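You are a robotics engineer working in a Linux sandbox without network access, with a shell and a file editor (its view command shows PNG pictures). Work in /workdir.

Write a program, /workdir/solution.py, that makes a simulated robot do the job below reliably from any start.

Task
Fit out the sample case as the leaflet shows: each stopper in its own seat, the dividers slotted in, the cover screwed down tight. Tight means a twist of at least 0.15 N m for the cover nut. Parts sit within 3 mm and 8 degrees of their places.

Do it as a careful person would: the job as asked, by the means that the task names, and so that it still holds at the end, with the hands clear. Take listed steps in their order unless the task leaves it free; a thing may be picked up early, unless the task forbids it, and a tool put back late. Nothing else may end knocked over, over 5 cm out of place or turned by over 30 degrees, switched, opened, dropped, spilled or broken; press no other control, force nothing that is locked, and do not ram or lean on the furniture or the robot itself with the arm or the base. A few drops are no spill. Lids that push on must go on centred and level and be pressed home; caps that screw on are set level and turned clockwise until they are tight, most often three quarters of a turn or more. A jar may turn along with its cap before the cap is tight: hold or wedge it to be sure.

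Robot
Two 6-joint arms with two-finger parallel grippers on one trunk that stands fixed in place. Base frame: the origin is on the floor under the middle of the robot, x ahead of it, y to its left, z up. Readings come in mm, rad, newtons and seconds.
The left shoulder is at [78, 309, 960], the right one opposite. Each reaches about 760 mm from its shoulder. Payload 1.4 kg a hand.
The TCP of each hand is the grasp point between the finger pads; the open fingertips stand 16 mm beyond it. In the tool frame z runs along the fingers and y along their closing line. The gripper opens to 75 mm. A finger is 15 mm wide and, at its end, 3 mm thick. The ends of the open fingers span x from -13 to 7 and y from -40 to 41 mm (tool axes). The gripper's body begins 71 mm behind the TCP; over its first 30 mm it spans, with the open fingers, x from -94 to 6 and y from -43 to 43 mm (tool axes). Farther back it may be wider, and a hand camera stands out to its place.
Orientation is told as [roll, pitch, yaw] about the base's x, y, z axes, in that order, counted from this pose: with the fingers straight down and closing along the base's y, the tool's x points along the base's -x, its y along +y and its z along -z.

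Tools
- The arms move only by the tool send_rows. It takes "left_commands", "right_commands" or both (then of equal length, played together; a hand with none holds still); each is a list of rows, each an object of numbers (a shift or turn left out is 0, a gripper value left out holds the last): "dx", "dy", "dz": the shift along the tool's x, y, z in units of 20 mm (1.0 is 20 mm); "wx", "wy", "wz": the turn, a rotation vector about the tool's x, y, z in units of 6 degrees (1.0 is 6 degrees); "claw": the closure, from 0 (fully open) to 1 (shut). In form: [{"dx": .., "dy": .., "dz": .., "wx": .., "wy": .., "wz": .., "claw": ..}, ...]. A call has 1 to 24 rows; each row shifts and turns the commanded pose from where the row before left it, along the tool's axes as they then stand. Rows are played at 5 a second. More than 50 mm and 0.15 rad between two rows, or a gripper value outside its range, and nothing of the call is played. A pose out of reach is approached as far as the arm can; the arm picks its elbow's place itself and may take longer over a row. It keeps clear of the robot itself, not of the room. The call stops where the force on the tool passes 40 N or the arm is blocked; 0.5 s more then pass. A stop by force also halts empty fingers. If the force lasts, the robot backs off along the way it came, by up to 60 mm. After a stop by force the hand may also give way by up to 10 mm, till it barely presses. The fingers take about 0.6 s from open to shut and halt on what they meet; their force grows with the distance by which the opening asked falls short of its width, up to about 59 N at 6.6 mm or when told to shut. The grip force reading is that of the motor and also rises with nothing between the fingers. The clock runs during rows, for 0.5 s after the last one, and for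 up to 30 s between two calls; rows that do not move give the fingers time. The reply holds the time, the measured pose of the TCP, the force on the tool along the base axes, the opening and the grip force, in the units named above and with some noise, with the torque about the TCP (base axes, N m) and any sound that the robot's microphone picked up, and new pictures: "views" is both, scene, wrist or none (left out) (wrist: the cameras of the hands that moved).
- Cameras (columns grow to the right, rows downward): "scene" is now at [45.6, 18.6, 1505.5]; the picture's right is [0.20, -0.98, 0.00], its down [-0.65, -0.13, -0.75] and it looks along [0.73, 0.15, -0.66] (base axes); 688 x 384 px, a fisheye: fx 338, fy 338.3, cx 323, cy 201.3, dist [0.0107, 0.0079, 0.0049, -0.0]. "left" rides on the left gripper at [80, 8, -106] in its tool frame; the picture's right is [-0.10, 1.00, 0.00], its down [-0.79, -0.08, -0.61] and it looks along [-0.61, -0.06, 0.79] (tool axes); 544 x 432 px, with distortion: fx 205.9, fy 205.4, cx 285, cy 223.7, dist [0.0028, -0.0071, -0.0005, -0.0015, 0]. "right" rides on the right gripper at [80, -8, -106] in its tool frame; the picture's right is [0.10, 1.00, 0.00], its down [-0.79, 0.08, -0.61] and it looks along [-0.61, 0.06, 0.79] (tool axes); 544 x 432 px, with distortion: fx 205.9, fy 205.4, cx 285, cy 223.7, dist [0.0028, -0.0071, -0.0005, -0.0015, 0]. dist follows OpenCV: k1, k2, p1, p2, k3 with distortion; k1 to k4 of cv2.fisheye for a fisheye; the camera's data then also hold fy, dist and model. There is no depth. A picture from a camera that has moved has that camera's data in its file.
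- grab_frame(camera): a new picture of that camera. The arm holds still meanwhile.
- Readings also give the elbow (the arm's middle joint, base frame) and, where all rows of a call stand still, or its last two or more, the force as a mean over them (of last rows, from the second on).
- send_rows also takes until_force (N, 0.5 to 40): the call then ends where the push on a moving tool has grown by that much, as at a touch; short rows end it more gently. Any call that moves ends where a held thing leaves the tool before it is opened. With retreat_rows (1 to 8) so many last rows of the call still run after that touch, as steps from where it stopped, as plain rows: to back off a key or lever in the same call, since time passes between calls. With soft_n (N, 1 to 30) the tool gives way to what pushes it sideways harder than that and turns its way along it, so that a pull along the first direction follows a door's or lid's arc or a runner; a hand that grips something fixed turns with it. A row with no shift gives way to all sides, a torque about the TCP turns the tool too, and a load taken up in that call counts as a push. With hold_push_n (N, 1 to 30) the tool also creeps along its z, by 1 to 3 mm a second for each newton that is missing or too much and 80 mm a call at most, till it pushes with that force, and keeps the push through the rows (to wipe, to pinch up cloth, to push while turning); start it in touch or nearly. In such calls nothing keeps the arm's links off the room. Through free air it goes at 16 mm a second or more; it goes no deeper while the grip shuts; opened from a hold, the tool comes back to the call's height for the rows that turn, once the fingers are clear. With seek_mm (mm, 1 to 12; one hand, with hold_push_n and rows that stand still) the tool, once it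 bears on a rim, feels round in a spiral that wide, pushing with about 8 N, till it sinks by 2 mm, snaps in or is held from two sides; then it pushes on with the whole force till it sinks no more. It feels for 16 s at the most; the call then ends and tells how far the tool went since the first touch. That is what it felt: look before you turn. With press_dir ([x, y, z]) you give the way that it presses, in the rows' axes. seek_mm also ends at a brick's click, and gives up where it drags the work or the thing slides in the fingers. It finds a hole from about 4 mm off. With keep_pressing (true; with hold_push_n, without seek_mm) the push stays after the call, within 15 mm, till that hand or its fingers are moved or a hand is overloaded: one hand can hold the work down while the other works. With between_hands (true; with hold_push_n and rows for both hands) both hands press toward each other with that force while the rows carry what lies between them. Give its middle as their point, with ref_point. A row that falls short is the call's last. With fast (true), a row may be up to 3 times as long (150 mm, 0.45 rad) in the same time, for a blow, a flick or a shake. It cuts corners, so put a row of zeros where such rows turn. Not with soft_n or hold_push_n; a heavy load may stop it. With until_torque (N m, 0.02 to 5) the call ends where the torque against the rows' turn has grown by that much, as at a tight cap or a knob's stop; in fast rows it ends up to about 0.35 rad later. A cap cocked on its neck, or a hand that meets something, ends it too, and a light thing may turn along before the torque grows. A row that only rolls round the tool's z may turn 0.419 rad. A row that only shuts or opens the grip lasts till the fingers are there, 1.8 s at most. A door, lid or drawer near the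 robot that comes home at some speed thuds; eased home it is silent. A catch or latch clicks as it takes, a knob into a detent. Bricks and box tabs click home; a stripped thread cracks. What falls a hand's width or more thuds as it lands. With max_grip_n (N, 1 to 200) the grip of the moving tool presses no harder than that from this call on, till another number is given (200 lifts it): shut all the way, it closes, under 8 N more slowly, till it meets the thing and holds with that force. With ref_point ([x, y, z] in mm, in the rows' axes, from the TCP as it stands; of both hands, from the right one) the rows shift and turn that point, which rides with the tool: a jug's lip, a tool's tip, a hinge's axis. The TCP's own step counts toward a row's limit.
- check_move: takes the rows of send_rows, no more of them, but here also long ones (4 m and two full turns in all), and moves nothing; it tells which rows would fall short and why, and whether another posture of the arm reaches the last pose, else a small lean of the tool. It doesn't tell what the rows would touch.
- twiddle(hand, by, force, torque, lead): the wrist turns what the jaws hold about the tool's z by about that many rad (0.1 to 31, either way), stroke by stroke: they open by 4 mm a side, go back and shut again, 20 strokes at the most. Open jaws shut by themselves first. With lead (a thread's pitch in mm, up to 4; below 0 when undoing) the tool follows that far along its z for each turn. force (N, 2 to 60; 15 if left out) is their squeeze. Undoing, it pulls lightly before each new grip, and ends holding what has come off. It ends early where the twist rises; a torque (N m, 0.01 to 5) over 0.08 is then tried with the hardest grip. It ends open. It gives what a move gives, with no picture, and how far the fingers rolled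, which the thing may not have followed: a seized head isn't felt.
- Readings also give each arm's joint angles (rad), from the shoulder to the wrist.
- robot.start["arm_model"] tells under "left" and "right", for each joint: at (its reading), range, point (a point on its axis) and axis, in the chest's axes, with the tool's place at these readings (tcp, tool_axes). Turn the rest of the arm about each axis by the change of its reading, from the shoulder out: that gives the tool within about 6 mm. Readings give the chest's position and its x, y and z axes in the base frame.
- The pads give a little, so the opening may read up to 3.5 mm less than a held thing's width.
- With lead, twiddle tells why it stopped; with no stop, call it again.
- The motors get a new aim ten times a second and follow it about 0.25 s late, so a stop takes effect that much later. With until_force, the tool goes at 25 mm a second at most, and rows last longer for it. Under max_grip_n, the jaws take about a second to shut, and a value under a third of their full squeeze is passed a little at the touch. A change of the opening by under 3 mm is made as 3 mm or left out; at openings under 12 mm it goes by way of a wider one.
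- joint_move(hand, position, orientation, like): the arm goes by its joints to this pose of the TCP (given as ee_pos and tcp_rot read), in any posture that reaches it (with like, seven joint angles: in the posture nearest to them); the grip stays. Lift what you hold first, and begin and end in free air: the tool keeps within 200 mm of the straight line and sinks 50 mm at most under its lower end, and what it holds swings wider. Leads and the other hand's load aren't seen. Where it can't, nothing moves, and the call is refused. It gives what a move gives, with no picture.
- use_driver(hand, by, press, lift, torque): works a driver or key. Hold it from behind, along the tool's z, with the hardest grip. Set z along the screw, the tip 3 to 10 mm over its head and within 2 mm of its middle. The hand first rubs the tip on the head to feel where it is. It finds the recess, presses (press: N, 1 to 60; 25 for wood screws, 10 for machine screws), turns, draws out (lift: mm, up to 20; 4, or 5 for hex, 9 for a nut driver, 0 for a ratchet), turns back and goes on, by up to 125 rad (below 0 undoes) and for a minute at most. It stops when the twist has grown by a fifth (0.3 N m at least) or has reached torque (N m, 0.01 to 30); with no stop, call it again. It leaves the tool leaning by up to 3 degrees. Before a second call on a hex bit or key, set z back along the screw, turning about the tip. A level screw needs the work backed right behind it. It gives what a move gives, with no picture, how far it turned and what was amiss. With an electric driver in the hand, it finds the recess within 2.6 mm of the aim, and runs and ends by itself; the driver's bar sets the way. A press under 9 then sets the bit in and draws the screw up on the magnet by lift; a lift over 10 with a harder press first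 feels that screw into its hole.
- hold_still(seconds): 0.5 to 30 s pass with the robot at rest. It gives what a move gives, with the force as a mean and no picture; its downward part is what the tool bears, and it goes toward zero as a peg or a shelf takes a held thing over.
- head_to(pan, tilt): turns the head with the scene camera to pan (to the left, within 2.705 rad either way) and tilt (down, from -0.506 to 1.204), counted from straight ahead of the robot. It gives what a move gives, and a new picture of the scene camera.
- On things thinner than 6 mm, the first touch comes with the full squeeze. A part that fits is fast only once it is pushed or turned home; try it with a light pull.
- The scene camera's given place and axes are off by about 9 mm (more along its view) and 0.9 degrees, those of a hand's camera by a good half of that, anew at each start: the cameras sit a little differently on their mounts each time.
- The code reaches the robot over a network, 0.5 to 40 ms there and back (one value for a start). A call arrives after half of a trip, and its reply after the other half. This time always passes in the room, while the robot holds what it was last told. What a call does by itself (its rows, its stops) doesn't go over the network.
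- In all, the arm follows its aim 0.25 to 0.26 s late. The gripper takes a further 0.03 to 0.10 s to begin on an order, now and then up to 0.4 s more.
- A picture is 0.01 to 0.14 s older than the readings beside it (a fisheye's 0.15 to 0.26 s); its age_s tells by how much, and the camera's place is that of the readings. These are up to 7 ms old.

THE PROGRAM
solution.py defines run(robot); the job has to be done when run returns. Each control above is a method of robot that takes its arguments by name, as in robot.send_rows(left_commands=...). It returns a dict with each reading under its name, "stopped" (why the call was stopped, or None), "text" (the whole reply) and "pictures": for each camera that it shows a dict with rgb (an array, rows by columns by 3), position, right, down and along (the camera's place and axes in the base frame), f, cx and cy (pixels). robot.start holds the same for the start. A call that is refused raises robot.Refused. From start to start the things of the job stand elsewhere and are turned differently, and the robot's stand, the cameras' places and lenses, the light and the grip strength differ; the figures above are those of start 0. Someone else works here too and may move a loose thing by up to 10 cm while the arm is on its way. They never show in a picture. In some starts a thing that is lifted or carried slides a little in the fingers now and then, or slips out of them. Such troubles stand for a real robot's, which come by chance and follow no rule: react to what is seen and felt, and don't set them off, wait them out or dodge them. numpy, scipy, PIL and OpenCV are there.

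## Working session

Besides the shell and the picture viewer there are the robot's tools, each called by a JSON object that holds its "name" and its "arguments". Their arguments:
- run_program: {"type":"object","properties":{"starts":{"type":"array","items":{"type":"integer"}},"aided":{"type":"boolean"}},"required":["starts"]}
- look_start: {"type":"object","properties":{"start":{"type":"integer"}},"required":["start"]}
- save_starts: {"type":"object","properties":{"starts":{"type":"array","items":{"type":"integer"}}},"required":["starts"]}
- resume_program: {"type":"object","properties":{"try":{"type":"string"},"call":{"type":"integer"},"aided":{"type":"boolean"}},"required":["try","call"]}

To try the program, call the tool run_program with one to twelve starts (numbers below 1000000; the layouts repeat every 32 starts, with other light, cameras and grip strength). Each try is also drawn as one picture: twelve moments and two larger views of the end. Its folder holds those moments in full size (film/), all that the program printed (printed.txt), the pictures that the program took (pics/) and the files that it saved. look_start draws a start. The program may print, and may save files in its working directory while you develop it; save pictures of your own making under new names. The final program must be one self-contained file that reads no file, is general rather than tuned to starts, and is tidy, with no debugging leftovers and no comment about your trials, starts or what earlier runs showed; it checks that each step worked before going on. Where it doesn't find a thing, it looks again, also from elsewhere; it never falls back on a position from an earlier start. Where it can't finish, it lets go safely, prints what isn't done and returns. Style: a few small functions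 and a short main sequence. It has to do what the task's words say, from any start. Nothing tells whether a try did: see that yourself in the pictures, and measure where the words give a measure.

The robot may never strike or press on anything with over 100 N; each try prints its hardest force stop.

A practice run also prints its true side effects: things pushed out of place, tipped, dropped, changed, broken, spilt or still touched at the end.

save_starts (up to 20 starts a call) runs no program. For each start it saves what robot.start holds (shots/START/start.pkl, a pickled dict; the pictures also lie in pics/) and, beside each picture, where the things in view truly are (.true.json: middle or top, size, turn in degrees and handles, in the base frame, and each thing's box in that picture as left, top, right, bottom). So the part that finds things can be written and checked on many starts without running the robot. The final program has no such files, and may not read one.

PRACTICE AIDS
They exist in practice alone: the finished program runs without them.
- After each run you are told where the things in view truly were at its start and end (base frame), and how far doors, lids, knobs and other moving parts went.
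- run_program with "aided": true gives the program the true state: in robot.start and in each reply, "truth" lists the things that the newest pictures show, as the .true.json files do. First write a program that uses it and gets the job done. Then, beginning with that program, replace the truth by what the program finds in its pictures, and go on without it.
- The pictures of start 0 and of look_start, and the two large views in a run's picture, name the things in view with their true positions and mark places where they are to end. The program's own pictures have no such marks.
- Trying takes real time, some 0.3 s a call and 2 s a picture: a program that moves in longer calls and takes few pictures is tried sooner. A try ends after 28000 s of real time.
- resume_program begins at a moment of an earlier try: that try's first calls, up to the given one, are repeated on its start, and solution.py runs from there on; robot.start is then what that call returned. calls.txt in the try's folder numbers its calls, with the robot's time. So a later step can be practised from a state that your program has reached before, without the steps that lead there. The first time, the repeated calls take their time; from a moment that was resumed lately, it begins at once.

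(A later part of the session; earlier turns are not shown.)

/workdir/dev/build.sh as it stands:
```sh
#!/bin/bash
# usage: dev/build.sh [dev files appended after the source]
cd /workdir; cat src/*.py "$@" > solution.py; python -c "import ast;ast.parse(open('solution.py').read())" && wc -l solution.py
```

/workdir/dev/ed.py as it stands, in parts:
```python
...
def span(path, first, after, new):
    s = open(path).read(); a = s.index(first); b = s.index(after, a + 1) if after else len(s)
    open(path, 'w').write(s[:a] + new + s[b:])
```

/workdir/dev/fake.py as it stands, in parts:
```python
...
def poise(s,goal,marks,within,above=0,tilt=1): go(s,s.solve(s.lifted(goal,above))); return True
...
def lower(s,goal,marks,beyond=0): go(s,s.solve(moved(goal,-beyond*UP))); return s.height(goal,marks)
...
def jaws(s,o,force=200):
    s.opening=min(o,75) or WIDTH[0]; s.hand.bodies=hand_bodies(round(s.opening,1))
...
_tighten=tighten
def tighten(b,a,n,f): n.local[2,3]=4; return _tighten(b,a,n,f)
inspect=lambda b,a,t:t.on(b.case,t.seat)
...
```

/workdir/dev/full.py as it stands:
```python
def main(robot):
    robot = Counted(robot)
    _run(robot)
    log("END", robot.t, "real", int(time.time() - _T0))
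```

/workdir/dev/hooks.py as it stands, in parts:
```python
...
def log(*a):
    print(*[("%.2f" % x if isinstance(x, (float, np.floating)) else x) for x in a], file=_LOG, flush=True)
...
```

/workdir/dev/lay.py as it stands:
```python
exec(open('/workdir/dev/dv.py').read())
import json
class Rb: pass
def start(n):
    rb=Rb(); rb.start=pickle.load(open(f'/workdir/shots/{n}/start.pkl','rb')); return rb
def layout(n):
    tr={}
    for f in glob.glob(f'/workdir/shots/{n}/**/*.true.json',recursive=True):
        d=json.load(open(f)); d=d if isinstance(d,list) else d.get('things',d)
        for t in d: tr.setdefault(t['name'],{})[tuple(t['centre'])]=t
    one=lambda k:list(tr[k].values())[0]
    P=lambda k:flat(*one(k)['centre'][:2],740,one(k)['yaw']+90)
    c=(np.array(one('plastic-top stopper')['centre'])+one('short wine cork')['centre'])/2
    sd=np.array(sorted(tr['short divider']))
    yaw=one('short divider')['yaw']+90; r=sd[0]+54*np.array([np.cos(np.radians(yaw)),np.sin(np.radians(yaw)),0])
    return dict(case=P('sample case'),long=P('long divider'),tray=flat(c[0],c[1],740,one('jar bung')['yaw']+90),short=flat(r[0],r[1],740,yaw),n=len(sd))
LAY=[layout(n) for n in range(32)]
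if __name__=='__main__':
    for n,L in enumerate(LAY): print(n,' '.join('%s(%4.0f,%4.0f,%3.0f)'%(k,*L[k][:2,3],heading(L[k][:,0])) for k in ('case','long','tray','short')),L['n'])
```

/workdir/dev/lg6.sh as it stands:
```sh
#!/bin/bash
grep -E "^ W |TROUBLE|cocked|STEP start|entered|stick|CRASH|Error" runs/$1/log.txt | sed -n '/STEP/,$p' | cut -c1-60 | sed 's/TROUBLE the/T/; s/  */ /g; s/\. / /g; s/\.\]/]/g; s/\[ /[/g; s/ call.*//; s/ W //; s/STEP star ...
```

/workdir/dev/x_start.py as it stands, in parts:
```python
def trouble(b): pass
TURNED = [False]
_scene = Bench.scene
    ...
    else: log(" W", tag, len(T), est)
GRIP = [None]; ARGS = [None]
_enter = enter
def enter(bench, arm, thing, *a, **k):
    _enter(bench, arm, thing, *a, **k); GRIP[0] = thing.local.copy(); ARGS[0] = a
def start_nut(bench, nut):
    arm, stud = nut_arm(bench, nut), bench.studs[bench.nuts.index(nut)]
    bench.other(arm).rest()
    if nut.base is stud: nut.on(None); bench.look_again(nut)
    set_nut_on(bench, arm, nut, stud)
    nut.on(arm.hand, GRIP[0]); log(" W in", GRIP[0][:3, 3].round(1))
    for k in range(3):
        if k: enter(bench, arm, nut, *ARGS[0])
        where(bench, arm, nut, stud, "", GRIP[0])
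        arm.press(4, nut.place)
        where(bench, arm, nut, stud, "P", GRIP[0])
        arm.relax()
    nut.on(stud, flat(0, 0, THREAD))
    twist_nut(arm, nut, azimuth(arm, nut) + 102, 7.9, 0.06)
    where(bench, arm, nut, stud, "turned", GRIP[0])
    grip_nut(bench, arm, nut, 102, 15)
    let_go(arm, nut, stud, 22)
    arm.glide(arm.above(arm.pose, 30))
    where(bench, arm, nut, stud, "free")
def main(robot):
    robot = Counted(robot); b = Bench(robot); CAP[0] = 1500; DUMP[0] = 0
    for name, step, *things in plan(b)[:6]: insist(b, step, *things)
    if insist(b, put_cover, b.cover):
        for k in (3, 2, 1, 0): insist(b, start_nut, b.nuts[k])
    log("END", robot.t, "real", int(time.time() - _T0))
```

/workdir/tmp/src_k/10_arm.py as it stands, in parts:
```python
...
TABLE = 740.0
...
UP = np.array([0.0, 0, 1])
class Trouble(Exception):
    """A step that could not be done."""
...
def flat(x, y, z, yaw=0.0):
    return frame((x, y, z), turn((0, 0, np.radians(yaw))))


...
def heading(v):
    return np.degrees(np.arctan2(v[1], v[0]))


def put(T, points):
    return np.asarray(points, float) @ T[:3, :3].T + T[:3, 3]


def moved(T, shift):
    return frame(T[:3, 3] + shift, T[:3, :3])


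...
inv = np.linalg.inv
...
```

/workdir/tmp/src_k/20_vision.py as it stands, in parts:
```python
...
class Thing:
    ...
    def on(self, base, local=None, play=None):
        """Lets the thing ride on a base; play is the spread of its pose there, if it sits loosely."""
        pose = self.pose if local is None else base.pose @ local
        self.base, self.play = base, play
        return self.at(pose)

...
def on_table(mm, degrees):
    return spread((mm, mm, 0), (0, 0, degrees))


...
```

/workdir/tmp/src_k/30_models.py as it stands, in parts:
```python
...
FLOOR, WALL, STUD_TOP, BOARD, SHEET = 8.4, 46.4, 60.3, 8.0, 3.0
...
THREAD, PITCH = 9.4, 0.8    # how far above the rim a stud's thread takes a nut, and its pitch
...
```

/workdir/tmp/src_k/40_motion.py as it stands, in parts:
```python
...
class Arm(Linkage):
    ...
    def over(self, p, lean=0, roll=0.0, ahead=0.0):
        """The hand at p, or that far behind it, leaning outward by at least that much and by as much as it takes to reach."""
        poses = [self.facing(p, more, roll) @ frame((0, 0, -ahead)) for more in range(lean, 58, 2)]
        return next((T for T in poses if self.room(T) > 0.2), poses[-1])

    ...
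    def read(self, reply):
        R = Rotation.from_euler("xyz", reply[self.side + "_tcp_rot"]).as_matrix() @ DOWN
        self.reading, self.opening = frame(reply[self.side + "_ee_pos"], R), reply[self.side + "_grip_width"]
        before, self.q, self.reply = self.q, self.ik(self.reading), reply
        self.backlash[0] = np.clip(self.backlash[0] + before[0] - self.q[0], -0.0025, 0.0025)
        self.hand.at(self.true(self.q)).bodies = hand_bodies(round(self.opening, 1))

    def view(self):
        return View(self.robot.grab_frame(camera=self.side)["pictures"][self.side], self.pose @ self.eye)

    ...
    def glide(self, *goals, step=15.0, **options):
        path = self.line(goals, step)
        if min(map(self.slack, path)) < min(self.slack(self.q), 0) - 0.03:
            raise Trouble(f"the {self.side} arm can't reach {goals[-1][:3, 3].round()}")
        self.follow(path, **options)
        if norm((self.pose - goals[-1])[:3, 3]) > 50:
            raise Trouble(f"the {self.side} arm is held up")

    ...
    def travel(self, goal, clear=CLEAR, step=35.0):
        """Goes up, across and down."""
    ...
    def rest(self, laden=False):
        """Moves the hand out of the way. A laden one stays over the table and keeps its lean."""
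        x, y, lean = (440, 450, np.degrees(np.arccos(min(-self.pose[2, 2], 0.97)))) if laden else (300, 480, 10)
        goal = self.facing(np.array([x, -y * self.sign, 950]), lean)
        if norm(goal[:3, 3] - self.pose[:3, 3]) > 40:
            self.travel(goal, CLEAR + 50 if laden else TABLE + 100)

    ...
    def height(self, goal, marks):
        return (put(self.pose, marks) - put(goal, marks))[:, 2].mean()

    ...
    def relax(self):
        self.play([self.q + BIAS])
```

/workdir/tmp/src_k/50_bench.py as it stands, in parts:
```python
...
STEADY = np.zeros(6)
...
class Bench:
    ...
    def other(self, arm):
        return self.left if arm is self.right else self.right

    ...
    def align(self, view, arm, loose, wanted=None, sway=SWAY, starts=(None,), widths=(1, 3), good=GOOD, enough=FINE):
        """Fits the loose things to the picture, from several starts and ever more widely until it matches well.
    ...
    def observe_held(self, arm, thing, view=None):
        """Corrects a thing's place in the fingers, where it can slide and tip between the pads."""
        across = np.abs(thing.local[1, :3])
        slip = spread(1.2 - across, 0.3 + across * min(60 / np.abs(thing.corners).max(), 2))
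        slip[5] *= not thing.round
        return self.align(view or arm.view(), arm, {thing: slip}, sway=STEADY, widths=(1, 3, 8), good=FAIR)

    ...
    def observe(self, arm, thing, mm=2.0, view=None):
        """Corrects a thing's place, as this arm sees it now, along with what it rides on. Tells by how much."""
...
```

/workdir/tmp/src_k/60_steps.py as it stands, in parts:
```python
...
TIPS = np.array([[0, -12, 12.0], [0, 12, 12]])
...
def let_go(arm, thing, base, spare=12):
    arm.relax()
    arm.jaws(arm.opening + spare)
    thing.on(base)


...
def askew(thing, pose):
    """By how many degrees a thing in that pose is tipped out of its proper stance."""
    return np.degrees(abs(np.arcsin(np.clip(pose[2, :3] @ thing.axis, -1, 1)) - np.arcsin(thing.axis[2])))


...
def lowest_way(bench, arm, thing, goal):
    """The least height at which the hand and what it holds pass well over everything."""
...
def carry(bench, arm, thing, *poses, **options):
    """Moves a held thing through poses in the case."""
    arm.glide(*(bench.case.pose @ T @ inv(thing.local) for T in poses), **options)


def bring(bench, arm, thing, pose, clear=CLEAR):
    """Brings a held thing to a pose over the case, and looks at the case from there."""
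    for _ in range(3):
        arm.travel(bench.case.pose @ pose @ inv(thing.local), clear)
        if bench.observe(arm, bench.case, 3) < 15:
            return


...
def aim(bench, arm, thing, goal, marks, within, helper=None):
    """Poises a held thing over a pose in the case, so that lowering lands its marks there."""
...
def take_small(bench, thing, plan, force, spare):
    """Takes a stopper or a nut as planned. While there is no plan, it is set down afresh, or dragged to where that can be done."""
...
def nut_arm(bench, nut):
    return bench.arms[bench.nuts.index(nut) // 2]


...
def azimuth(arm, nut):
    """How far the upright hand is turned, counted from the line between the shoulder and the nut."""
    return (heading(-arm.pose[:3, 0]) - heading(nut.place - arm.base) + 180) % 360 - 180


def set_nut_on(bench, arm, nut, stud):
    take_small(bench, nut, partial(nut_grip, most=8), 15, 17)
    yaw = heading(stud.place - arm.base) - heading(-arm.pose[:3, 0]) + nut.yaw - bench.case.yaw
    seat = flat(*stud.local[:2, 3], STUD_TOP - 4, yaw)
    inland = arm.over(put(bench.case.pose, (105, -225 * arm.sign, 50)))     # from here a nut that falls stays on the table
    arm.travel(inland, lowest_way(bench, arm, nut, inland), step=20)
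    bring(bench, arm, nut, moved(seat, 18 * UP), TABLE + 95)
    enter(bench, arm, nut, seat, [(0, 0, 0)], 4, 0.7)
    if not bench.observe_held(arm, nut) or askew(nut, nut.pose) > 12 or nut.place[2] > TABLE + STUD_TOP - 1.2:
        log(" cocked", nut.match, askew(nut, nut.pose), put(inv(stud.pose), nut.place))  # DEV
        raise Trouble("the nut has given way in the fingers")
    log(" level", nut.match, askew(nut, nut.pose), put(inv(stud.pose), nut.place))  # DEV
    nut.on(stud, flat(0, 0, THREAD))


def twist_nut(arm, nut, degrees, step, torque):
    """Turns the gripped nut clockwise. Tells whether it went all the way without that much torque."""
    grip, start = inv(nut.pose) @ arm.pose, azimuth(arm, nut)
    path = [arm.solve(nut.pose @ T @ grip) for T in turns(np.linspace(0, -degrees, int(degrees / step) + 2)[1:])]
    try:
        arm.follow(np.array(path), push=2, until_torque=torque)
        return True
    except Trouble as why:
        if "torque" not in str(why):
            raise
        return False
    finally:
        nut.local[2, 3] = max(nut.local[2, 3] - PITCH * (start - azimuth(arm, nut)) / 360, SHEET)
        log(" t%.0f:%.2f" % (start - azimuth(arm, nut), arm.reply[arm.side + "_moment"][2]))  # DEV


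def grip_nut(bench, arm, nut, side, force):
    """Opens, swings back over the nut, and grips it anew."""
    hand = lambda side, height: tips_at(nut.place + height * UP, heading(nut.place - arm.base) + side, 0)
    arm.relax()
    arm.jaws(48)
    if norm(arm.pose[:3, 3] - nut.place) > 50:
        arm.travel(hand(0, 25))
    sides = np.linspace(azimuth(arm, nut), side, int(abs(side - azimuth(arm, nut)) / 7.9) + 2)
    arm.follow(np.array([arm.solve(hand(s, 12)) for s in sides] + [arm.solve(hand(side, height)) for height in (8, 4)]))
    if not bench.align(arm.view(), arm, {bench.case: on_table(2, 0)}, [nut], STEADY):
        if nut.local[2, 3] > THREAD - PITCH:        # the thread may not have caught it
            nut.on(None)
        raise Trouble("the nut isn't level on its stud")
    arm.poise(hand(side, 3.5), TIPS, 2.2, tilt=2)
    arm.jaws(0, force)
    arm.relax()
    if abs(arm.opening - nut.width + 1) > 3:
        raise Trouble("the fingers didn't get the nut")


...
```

{"name": "run_program", "arguments": {"starts": [29,11,39], "aided": true}}

```text
start 29: the program ran to its end; ended at 910 s after 744 calls; force stops 0; side effects: none; picture: runs/061_start29/film.png
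truly, at the start (base frame, mm): sample case middle [587.0, -11.0, 770.0], turned -90.0 degrees; long wine cork middle [459.0, -409.0, 760.0], turned -84.0 degrees; natural wine cork middle [444.0, -257.0, 760.0], turned -84.0 degrees; fat sparkling cork middle [464.0, -460.0, 763.0], turned -84.0 degrees; dark granule cork middle [449.0, -307.0, 759.0], turned -84.0 degrees; short wine cork middle [454.0, -358.0, 759.0], turned -84.0 degrees; plastic-top stopper middle [526.0, -351.0, 764.0], turned -84.0 degrees; wood-top stopper middle [536.0, -453.0, 765.0], turned -84.0 degrees; jar bung middle [516.0, -250.0, 760.0], turned -84.0 degrees; metal-top stopper middle [521.0, -300.0, 764.0], turned -84.0 degrees; tapered flask cork middle [531.0, -402.0, 764.0], turned -84.0 degrees; long divider middle [750.0, -16.0, 766.0], turned -85.0 degrees; short divider middle [644.0, -293.0, 766.0], turned -90.0 degrees; short divider middle [680.0, -293.0, 766.0], turned -90.0 degrees; short divider middle [716.0, -293.0, 766.0], turned -90.0 degrees; short divider middle [752.0, -293.0, 766.0], turned -90.0 degrees
truly, at the end (base frame, mm): sample case middle [447.0, -8.0, 770.0], turned -89.0 degrees; long wine cork middle [459.0, -409.0, 760.0], turned -84.0 degrees; natural wine cork middle [444.0, -257.0, 760.0], turned -84.0 degrees; fat sparkling cork middle [464.0, -460.0, 763.0], turned -84.0 degrees; dark granule cork middle [449.0, -307.0, 759.0], turned -84.0 degrees; short wine cork middle [454.0, -358.0, 759.0], turned -84.0 degrees; plastic-top stopper middle [526.0, -351.0, 764.0], turned -84.0 degrees; wood-top stopper middle [536.0, -453.0, 765.0], turned -84.0 degrees; jar bung middle [516.0, -250.0, 760.0], turned -84.0 degrees; metal-top stopper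 middle [521.0, -300.0, 764.0], turned -84.0 degrees; tapered flask cork middle [531.0, -402.0, 764.0], turned -84.0 degrees; long divider middle [750.0, -16.0, 766.0], turned -85.0 degrees; short divider middle [644.0, -293.0, 766.0], turned -90.0 degrees; short divider middle [680.0, -293.0, 766.0], turned -90.0 degrees; short divider middle [716.0, -293.0, 766.0], turned -90.0 degrees; short divider middle [752.0, -293.0, 766.0], turned -90.0 degrees
Trouble: the cover nut isn't where it was.
Trouble: the right arm was stopped: stopped in row 7 (right hand): the held thing left the tool; the commanded pose is now the measured one.
The cover nut has fallen out of the fingers.

start 11: the program ran to its end; ended at 777 s after 642 calls; force stops 0; side effects: none; picture: runs/061_start11/film.png
truly, at the start (base frame, mm): sample case middle [597.0, -14.0, 770.0], turned -92.0 degrees; long wine cork middle [463.0, -380.0, 760.0], turned -94.0 degrees; natural wine cork middle [473.0, -227.0, 760.0], turned -94.0 degrees; fat sparkling cork middle [460.0, -431.0, 763.0], turned -94.0 degrees; dark granule cork middle [470.0, -278.0, 759.0], turned -94.0 degrees; short wine cork middle [467.0, -329.0, 759.0], turned -94.0 degrees; plastic-top stopper middle [539.0, -333.0, 764.0], turned -94.0 degrees; wood-top stopper middle [532.0, -435.0, 765.0], turned -94.0 degrees; jar bung middle [545.0, -232.0, 760.0], turned -94.0 degrees; metal-top stopper middle [542.0, -283.0, 764.0], turned -94.0 degrees; tapered flask cork middle [535.0, -384.0, 764.0], turned -94.0 degrees; long divider middle [740.0, 32.0, 766.0], turned -88.0 degrees; short divider middle [638.0, -309.0, 766.0], turned -116.0 degrees; short divider middle [670.0, -325.0, 766.0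], turned -116.0 degrees; short divider middle [702.0, -341.0, 766.0], turned -116.0 degrees; short divider middle [735.0, -356.0, 766.0], turned -116.0 degrees
truly, at the end (base frame, mm): sample case middle [438.0, 7.0, 770.0], turned -89.0 degrees; long wine cork middle [463.0, -380.0, 760.0], turned -94.0 degrees; natural wine cork middle [473.0, -227.0, 760.0], turned -94.0 degrees; fat sparkling cork middle [460.0, -431.0, 763.0], turned -94.0 degrees; dark granule cork middle [470.0, -278.0, 759.0], turned -94.0 degrees; short wine cork middle [467.0, -329.0, 759.0], turned -94.0 degrees; plastic-top stopper middle [539.0, -333.0, 764.0], turned -94.0 degrees; wood-top stopper middle [532.0, -435.0, 765.0], turned -94.0 degrees; jar bung middle [545.0, -232.0, 760.0], turned -94.0 degrees; metal-top stopper middle [542.0, -283.0, 764.0], turned -94.0 degrees; tapered flask cork middle [535.0, -384.0, 764.0], turned -94.0 degrees; long divider middle [740.0, 32.0, 766.0], turned -88.0 degrees; short divider middle [638.0, -309.0, 766.0], turned -116.0 degrees; short divider middle [670.0, -325.0, 766.0], turned -116.0 degrees; short divider middle [702.0, -341.0, 766.0], turned -116.0 degrees; short divider middle [735.0, -356.0, 766.0], turned -116.0 degrees
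Trouble: the right arm was stopped: stopped in row 5 (right hand): the held thing left the tool; the commanded pose is now the measured one.
The cover nut has fallen out of the fingers.

start 39: the program ran to its end; ended at 697 s after 558 calls; force stops 0; side effects: none; picture: runs/061_start39/film.png
truly, at the start (base frame, mm): sample case middle [566.0, 14.0, 770.0], turned -93.0 degrees; long wine cork middle [477.0, -414.0, 760.0], turned -99.0 degrees; natural wine cork middle [501.0, -263.0, 760.0], turned -99.0 degrees; fat sparkling cork middle [470.0, -465.0, 763.0], turned -99.0 degrees; dark granule cork middle [493.0, -313.0, 759.0], turned -99.0 degrees; short wine cork middle [485.0, -364.0, 759.0], turned -99.0 degrees; plastic-top stopper middle [556.0, -375.0, 764.0], turned -99.0 degrees; wood-top stopper middle [541.0, -476.0, 765.0], turned -99.0 degrees; jar bung middle [572.0, -274.0, 760.0], turned -99.0 degrees; metal-top stopper middle [564.0, -324.0, 764.0], turned -99.0 degrees; tapered flask cork middle [549.0, -425.0, 764.0], turned -99.0 degrees; long divider middle [723.0, 39.0, 766.0], turned -96.0 degrees; short divider middle [709.0, -335.0, 766.0], turned -72.0 degrees; short divider middle [743.0, -324.0, 766.0], turned -72.0 degrees; short divider middle [778.0, -313.0, 766.0], turned -72.0 degrees; short divider middle [812.0, -301.0, 766.0], turned -72.0 degrees
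truly, at the end (base frame, mm): sample case middle [440.0, -6.0, 770.0], turned -90.0 degrees; long wine cork middle [477.0, -414.0, 760.0], turned -99.0 degrees; natural wine cork middle [501.0, -263.0, 760.0], turned -99.0 degrees; fat sparkling cork middle [470.0, -465.0, 763.0], turned -99.0 degrees; dark granule cork middle [493.0, -313.0, 759.0], turned -99.0 degrees; short wine cork middle [485.0, -364.0, 759.0], turned -99.0 degrees; plastic-top stopper middle [556.0, -375.0, 764.0], turned -99.0 degrees; wood-top stopper middle [541.0, -476.0, 765.0], turned -99.0 degrees; jar bung middle [572.0, -274.0, 760.0], turned -99.0 degrees; metal-top stopper middle [564.0, -324.0, 764.0], turned -99.0 degrees; tapered flask cork middle [549.0, -425.0, 764.0], turned -99.0 degrees; long divider middle [723.0, 39.0, 766.0], turned -96.0 degrees; short divider middle [709.0, -335.0, 766.0], turned -72.0 degrees; short divider middle [743.0, -324.0, 766.0], turned -72.0 degrees; short divider middle [778.0, -313.0, 766.0], turned -72.0 degrees; short divider middle [812.0, -301.0, 766.0], turned -72.0 degrees
Trouble: the cover nut isn't where it was.
```

```bash
cd /workdir; for s in 29 11 39; do echo "== $s"; dev/lg6.sh 061_start$s; done
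```

```text
== 29

S 495.60
e -5.41|in [-0.6 0.1 16.9]|16 [0.9 0.4 8.8]|P 16 [0.8 0.3 8 ]
e -2.26
e -5.44|16 [-0.6 0.5 8.8]|P 16 [0 0.7 7.9]
e -5.25|16 [1 0.7 9.3]|P 16 [0.8 0.4 7.7]|turned 16 [0.3 -0.5 7.8]|free 16 
S 587.20
e -5.25|in [0.7 0.2 17.4]|16 [-0.9 0.3 9.6]|P 16 [-0.8 -0.1 7.8]
e -4.16|16 [-1.5 -0.1 8.1]|P 16 [-0.6 -0.2 7.2]
e -0.86
e -2.02
e -4.86|16 [1.2 -0.6 10 ]|P 16 [1.9 -0.8 8.1]|turned 16 [-3.8 -3.6 6 ]|free 16 
S 728.90
e -2.90|in [0.6 -0.1 18.6]|16 [0.3 0.2 11.1]|P 16 [0.2 0.2 10.8]
e -2.81|16 [0.9 0.1 11.9]|P 16 [0.6 -0.2 11 ]
e -2.93
e -2.67|16 [0.2 -0.1 11 ]|P 16 [0.3 -0.1 10.9]|turned 16 [-0.5 -0.1 11.4]|free 16 
S 818.10
e -5.50|in [0.5 -0.2 20.3]|16 [-0.4 -0.9 8.7]|P 16 [0.6 -0.5 7.8]
e -5.32|16 [-0.8 -0 8.9]|P 16 [0.3 0 8 ]
e -4.36|16 [0.7 -0.3 9.2]|P 16 [0.2 -0.2 7.3]|turned 16 [0 0.7 7.8]|free 16 
== 11

S 393.30|T right arm was stopped: stopped in row 5 (right h
e -5.72|in [0.1 0.1 21 ]|16 [0.5 0.4 9 ]|P 16 [0.2 0.3 8.1]
e -5.64|16 [0.9 0.1 9.1]|P 16 [0.4 0.1 7.9]
e -5.34|16 [0.3 0.9 9.3]|P 16 [0.1 0.4 8.4]|turned 16 [-0.9 -0.4 8.7]|free 31,29,-54/0 
S 526.50
e -6.40|in [0.4 0.2 18.1]|16 [0.3 -0.2 8.8]|P 16 [-0.6 0 7 ]
e -3.54|16 [1.5 -1.2 9.9]|P 16 [0.9 -0.6 6.4]
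e -6.02|16 [-1.7 -1.1 7.5]|P 16 [-1 -0.7 6.4]|turned 16 [-0.9 0.3 6.7]|free 16 
S 618.80
e -3.35|in [0.3 0 20.5]|16 [0.2 -0.7 11 ]|P 16 [-0.1 -0.2 10.4]
e -3.32|16 [-0 -0.1 10.9]|P 16 [-0.3 0.5 10.3]
e -3.33|16 [-0.3 0.5 10.8]|P 16 [-0.8 -0 10.6]|turned 16 [-0.7 -0.2 10.3]|free 16 
S 705.30
e -3.29|in [-0.6 -0.1 19.1]|16 [0.9 -0.1 9 ]|P 16 [0.4 -0.3 7.8]
e -3.32|16 [0.7 0 8.6]|P 16 [0.1 -0.2 7.3]
e -3.10|16 [1.3 0.7 10.5]|P 16 [1.3 0.3 8.1]|turned 16 [1.2 -1.5 8 ]|free 16 
== 39

S 346.30
e -4.01|in [-1.3 -0.1 18.7]|16 [0.3 0.6 10.7]|P 16 [0.3 0.4 9.7]
e -3.91|16 [0.1 0.4 10.7]|P 16 [-0.2 0.3 9.6]
e -3.78|16 [0.1 0.3 10.7]|P 16 [0.1 0.3 10.1]|turned 16 [-0.3 1.1 9.7]|free 16 
S 423.30
e -2.19|in [-0.3 -0 18.2]|16 [0.8 0.8 9.8]|P 16 [1 1.4 8.4]
e -2.06|16 [0.3 0.3 9.3]|P 16 [0.3 0.7 8.6]
e -3.67|16 [-0 -0.2 9.7]|P 16 [0.3 0.2 8.2]|turned 16 [-0 0.7 7.7]|free 16 
S 518.70
e -4.14|in [-0.3 -0.1 18.7]|16 [-0.8 0.3 10.6]|P 16 [-1.2 0.9 9.2]
e -4.44|16 [-0.9 0.2 10.7]|P 16 [-1.6 0.3 8.9]
e -3.92|16 [-1.2 0.7 11 ]|P 16 [-1.6 1.4 9.4]|turned 16 [-0.2 0.5 7.1]|free 16 
S 595.80
e -3.35|in [-0.7 -0.1 18.4]|16 [0.2 0.3 10 ]|P 16 [0.4 0 7.1]
e -4.58|16 [1.2 -0.3 8.4]|P 16 [0.8 -0.4 6 ]
e -3.59|16 [1.6 -0.6 8 ]|P 16 [0.5 -0.7 5.6]|turned 16 [-1.9 0.1 6.8]|free 16 
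```

```bash
cd /workdir; cat dev/ed.py; grep -n "class View" -A42 src/20_vision.py | head -80; grep -n "^def fit" -A48 src/20_vision.py
```

```text
A, V, M, N, B, S, H = ['/workdir/' + p for p in ('src/10_arm.py', 'src/20_vision.py', 'src/30_models.py', 'src/40_motion.py', 'src/50_bench.py', 'src/60_steps.py', 'dev/hooks.py')]
def sub(path, old, new, count=1):
    s = open(path).read()
    assert old in s, (path, old[:70])
    assert count == 0 or s.count(old) == count, (s.count(old), old[:70])
    open(path, 'w').write(s.replace(old, new))
def span(path, first, after, new):
    s = open(path).read(); a = s.index(first); b = s.index(after, a + 1) if after else len(s)
    open(path, 'w').write(s[:a] + new + s[b:])
95:class View:
96-    """A picture, and the pose of its camera."""
97-
98-    def __init__(self, picture, pose=None):
99-        self.data, self.rgb = picture, picture["rgb"].astype(np.float32)
100-        axes = np.transpose([picture[k] for k in ("right", "down", "along")])
101-        self.pose = frame(picture["position"], turn(angle(axes))) if pose is None else pose
102-        self.tones = cv2.GaussianBlur(tone(self.rgb), (0, 0), 0.7)
103-        if picture["model"] == "fisheye":       # the head's camera is the paler one
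104-            self.tones *= np.float32([1.2, 1.65, 1.65])
105-
106-    eye = property(lambda self: self.pose[:3, 3])
107-    parts = property(lambda self: [self])
108-
109-    def pixels(self, points):
110-        c, (k1, k2, k3, k4, *_) = put(inv(self.pose), points), self.data["dist"]
111-        x, y = np.moveaxis(c[..., :2] / np.maximum(c[..., 2:], 1.0), -1, 0)
112-        r2 = np.clip(x * x + y * y, 1e-12, 5)
113-        if self.data["model"] == "fisheye":
114-            t = np.arctan(np.sqrt(r2))
115-            k = t * (1 + k1 * t ** 2 + k2 * t ** 4 + k3 * t ** 6 + k4 * t ** 8) / np.sqrt(r2)
116-            x, y = x * k, y * k
117-        else:
118-            k = 1 + k1 * r2 + k2 * r2 ** 2
119-            x, y = x * k + 2 * k3 * x * y + k4 * (r2 + 2 * x * x), y * k + k3 * (r2 + 2 * y * y) + 2 * k4 * x * y
120-        return np.stack([self.data["f"] * x + self.data["cx"], self.data["fy"] * y + self.data["cy"]], -1)
121-
122-    def sample(self, image, uv):
123-        uv = uv.astype(np.float32)
124-        return cv2.remap(image, uv[..., 0], uv[..., 1], cv2.INTER_CUBIC, borderMode=cv2.BORDER_REPLICATE)
125-
126-    def cast(self, things, points):
127-        """For the ray to each point: the number of the first body met, and its distance."""
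128-        rays = points - self.eye
129-        rays /= norm(rays, axis=1)[:, None]
130-        far = np.array([body.hit(put(inv(t.pose), self.eye), rays @ t.pose[:3, :3])
131-                        for t in things for body in t.bodies])
132-        return np.where(np.isfinite(far.min(0)), far.argmin(0), -1), far.min(0)
133-
134-    def colours(self, things, points):
135-        """What is expected in the direction of each point."""
136-        palette = np.array([body.colour for t in things for body in t.bodies] + [NAMES.index("other")])
137-        return palette[self.cast(things, points.reshape(-1, 3))[0]].reshape(points.shape[:-1])
--
200:class Views(View):
201-    """Several pictures side by side, to be fitted as one. Its points are those of its latest outlines."""
202-
203-    def __init__(self, views):
204-        self.views, self.pose, self.counts = views, views[0].pose, []
205-        self.rgb, self.tones = np.hstack([v.rgb for v in views]), np.hstack([v.tones for v in views])
206-
207-    eye = property(lambda self: np.repeat([v.eye for v in self.views], self.counts, 0))
208-    parts = property(lambda self: self.views)
209-
210-    def outlines(self, things, wanted, gap=3.0):
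211-        found = [view.outlines(things, wanted, gap) for view in self.views]
212-        self.counts = [len(points) for points, *_ in found]
213-        return [np.concatenate(column) for column in zip(*found)]
214-
215-    def pixels(self, points):
216-        shares = zip(self.views, np.split(points, np.cumsum(self.counts)))
217-        return np.vstack([view.pixels(own) + (k * view.rgb.shape[1], 0) for k, (view, own) in enumerate(shares)])
218-
219-
220-def peaks(rows):
221-    """Near 1 where a row has a local maximum above 1."""
222-    highest = np.maximum(rows, np.maximum(np.roll(rows, 1, 1), np.roll(rows, -1, 1)))
223-    return np.tanh(rows ** 2) * (rows / (highest + 1e-6)) ** 3
224-
225-
226-def twist(v):
227-    return frame(v[:3], turn(v[3:]))
228-
229-
230-def spread(mm, degrees):
231-    return np.r_[np.broadcast_to(mm, 3), np.radians(np.broadcast_to(degrees, 3))]
232-
233-
234-def on_table(mm, degrees):
235-    return spread((mm, mm, 0), (0, 0, degrees))
238:def fit(view, things, loose, wanted=None, hand=None, sway=np.zeros(6)):
239-    """Moves the loose things ({thing: spread}), and sways the camera along with its hand,
240-    until the outlines of the wanted things lie on the picture's edges. Tells what share of them does."""
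241-    wanted = list(wanted or loose)
242-    scale = np.concatenate([sway] + list(loose.values()))
243-    free, pivot = np.flatnonzero(scale), frame((hand or view).pose[:3, 3])
244-    camera, grip, starts = view.pose, hand and hand.pose, [thing.local for thing in loose]
245-
246-    def apply(x):
247-        v = np.zeros(len(scale))
248-        v[free] = x * scale[free]
249-        shift = pivot @ twist(v[:6]) @ inv(pivot)
250-        view.pose = shift @ camera
251-        if hand:
252-            hand.at(shift @ grip)
253-        for thing, start, own in zip(loose, starts, v[6:].reshape(-1, 6)):
254-            thing.local = start @ twist(own)
255-
256-    def slopes(points, out, owner, uv, normal):
257-        pull = out * (((view.pixels(points + 0.1 * out) - uv) * normal).sum(1) / 0.1)[:, None]
258-        movers = [(pivot, -1.0 * np.array([not t.rides(hand) for t in wanted]))]
259-        movers += [(thing.pose, np.array([t.rides(thing) for t in wanted])) for thing in loose]
260-        parts = [np.c_[pull @ T[:3, :3], np.cross(points - T[:3, 3], pull) @ T[:3, :3]] * follows[owner, None]
261-                 for T, follows in movers]
262-        return (np.hstack(parts) * scale)[:, free]
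263-
264-    x, rng = np.zeros(len(free)), np.random.default_rng(0)
265-    for stage in range(4):
266-        points, out, owner, trust, inside, outside = view.outlines(things, wanted, 3.0 if stage else 4.0)
267-        if len(points) < 6:
268-            apply(0 * x)
269-            for thing in wanted:
270-                thing.seen = thing.match = 0.0
271-            return 0.0
272-        uv, normal, _ = view.edges(points, out, inside, outside, 0)
273-        J = slopes(points, out, owner, uv, normal)
274-        doubt = max(np.percentile(norm(J, axis=1), 80) / (1, 3.5, 99, 99)[stage], 1.0)
275-        reach = int(min(2.5 * doubt + 3, 60))
276-        score = view.edges(points, out, inside, outside, reach)[2]
277-        if stage < 2:
278-            x = x + search(score * trust[:, None], J, x, doubt, 1 / (1, 3.5)[stage], rng)
279-        else:
280-            close = score * np.exp(-(np.arange(-reach, reach + 1) / 2.5) ** 2)
281-            offset, weight = view.sharpen(uv, normal, close.argmax(1) - reach), close.max(1) * trust
282-            step = np.zeros(len(x))
283-            for width in (2.0, 1.2, 0.8, 0.6, 0.6):
284-                w = weight / (1 + ((offset - J @ step) / width) ** 2) ** 2
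285-                info = (J.T * w) @ J + np.eye(len(x))
286-                step = np.linalg.solve(info, (J.T * w) @ offset - x)
```

```bash
cd /workdir; python - <<'E'
exec(open('dev/ed.py').read())
span(S,'def set_nut_on(','def twist_nut(','''def sight_nut(bench, arm, nut):
    """Where the held nut seems to be over the case, and the line of sight to it for each mm of height."""
    seen = bench.observe_held(arm, nut, view := arm.view())
    bench.observe(arm, bench.case, 1, view)
    if not seen or askew(nut, nut.pose) > 12:
        raise Trouble("the nut has given way in the fingers")
    place, eye = put(inv(bench.case.pose), [nut.place, view.eye])
    return place, (eye - place) / (eye - place)[2]


def gauge_nut(bench, arm, nut, stand):
    """A picture tells poorly how far off a held nut is, so it is stood on the cover. Tells by how much its place is misjudged."""
    bring(bench, arm, nut, moved(stand, 25 * UP), TABLE + 95)
    carry(bench, arm, nut, moved(stand, 5 * UP))
    arm.lower(bench.case.pose @ stand @ inv(nut.local), TIPS, 6)
    place, line = sight_nut(bench, arm, nut)
    log(" W gauge", (line * (place[2] - stand[2, 3])).round(1), askew(nut, nut.pose))  # DEV
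    carry(bench, arm, nut, moved(stand, 22 * UP))
    return line * np.clip(place[2] - stand[2, 3], -4, 4)


def set_nut_on(bench, arm, nut, stud):
    take_small(bench, nut, partial(nut_grip, most=8), 15, 17)
    (x, y), yaw = stud.local[:2, 3], heading(stud.place - arm.base) - heading(-arm.pose[:3, 0]) + nut.yaw - bench.case.yaw
    inland = arm.over(put(bench.case.pose, (105, -225 * arm.sign, 50)))     # from here a nut that falls stays on the table
    arm.travel(inland, lowest_way(bench, arm, nut, inland), step=20)
    seat = moved(flat(x, y, STUD_TOP - 3, yaw), gauge_nut(bench, arm, nut, flat(0.45 * x, 0.95 * y, WALL + SHEET, yaw)))
    for _ in range(3):
        enter(bench, arm, nut, seat, [(0, 0, 0)], 3, 0.7)
        above = sight_nut(bench, arm, nut)[0] - seat[:3, 3]
        log(" W level", above.round(1))  # DEV
        if above[2] < 1.6:
            return nut.on(stud, flat(0, 0, THREAD))
    raise Trouble("the nut doesn't go onto its stud")


''')
span(S,'    if not bench.align(arm.view(), arm, {bench.case: on_table(2, 0)}, [nut], STEADY):','def tighten(','''    if bench.align(arm.view(), arm, {bench.case: on_table(2, 0)}, [nut], STEADY):
        arm.poise(hand(side, 3.5), TIPS, 2.2, tilt=2)
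        arm.jaws(0, force)
        arm.relax()
    if abs(arm.opening - nut.width + 1) > 3:
        if nut.local[2, 3] > THREAD - PITCH:        # the thread may not have caught it
            nut.on(None)
        raise Trouble("the nut isn't level on its stud")


''')
span('/workdir/dev/x_start.py','TURNED = [False]','GRIP = [None]','')
span('/workdir/dev/x_start.py','def start_nut(','def main(','''def start_nut(bench, nut):
    arm, stud = nut_arm(bench, nut), bench.studs[bench.nuts.index(nut)]
    bench.other(arm).rest()
    set_nut_on(bench, arm, nut, stud)
    nut.on(arm.hand, GRIP[0]); seat = ARGS[0][0]
    off = moved(seat, 3 * UP + 4 * bench.case.pose[:3, :3].T @ arm.pose[:3, 1])
    carry(bench, arm, nut, moved(seat, 13 * UP))
    h = arm.lower(*aim(bench, arm, nut, off, [(0, 0, 0)], 0.7), 6)
    log(" W top %.1f" % h, (sight_nut(bench, arm, nut)[0] - seat[:3, 3]).round(1))
    for k in range(2):
        enter(bench, arm, nut, *ARGS[0])
        log(" W level", (sight_nut(bench, arm, nut)[0] - seat[:3, 3]).round(1))
    nut.on(stud, flat(0, 0, THREAD))
    twist_nut(arm, nut, azimuth(arm, nut) + 102, 7.9, 0.06)
    grip_nut(bench, arm, nut, 102, 15)
    let_go(arm, nut, stud, 22)
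    arm.glide(arm.above(arm.pose, 30))
''')
E
dev/build.sh dev/hooks.py dev/full.py; export OMP_NUM_THREADS=1; timeout 500 python dev/fake.py 1 29 2>&1 | tail -5 | cut -c1-300; dev/build.sh dev/hooks.py dev/x_start.py
```

```text
2268 solution.py
                  ~~~~~~~~~^^^^^^^^^^^^^^^^^
  File "/workdir/src/60_steps.py", line 825, in sight_nut
    place, eye = put(inv(bench.case.pose), [nut.place, view.eye])
                                                       ^^^^^^^^
AttributeError: 'NoneType' object has no attribute 'eye'
2293 solution.py
```

```bash
cd /workdir; grep -n "view" dev/fake.py dev/fuzz.py dev/odd.py | cut -c1-200
```

```text
dev/fake.py:7:Arm.sync=lambda s:None; Arm.relax=lambda s:None; Arm.press=lambda s,*a:None; Arm.view=lambda s:None
dev/fake.py:29:def bare_table(b,view,area):
dev/fuzz.py:22:            t.on(None).astray=True; b.close_view(t.place)
```

```bash
cd /workdir; sed -i 's/Arm.view=lambda s:None/Arm.view=lambda s:type("V",(),dict(eye=(s.pose@s.eye)[:3,3]))/' dev/fake.py; dev/build.sh dev/hooks.py dev/full.py; export OMP_NUM_THREADS=1; timeout 500 python dev/fake.py 1 29 2>&1 | tail -5 | cut -c1-300; dev/build.sh dev/hooks.py dev/x_start.py
```

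```text
2268 solution.py
29 
2293 solution.py
```

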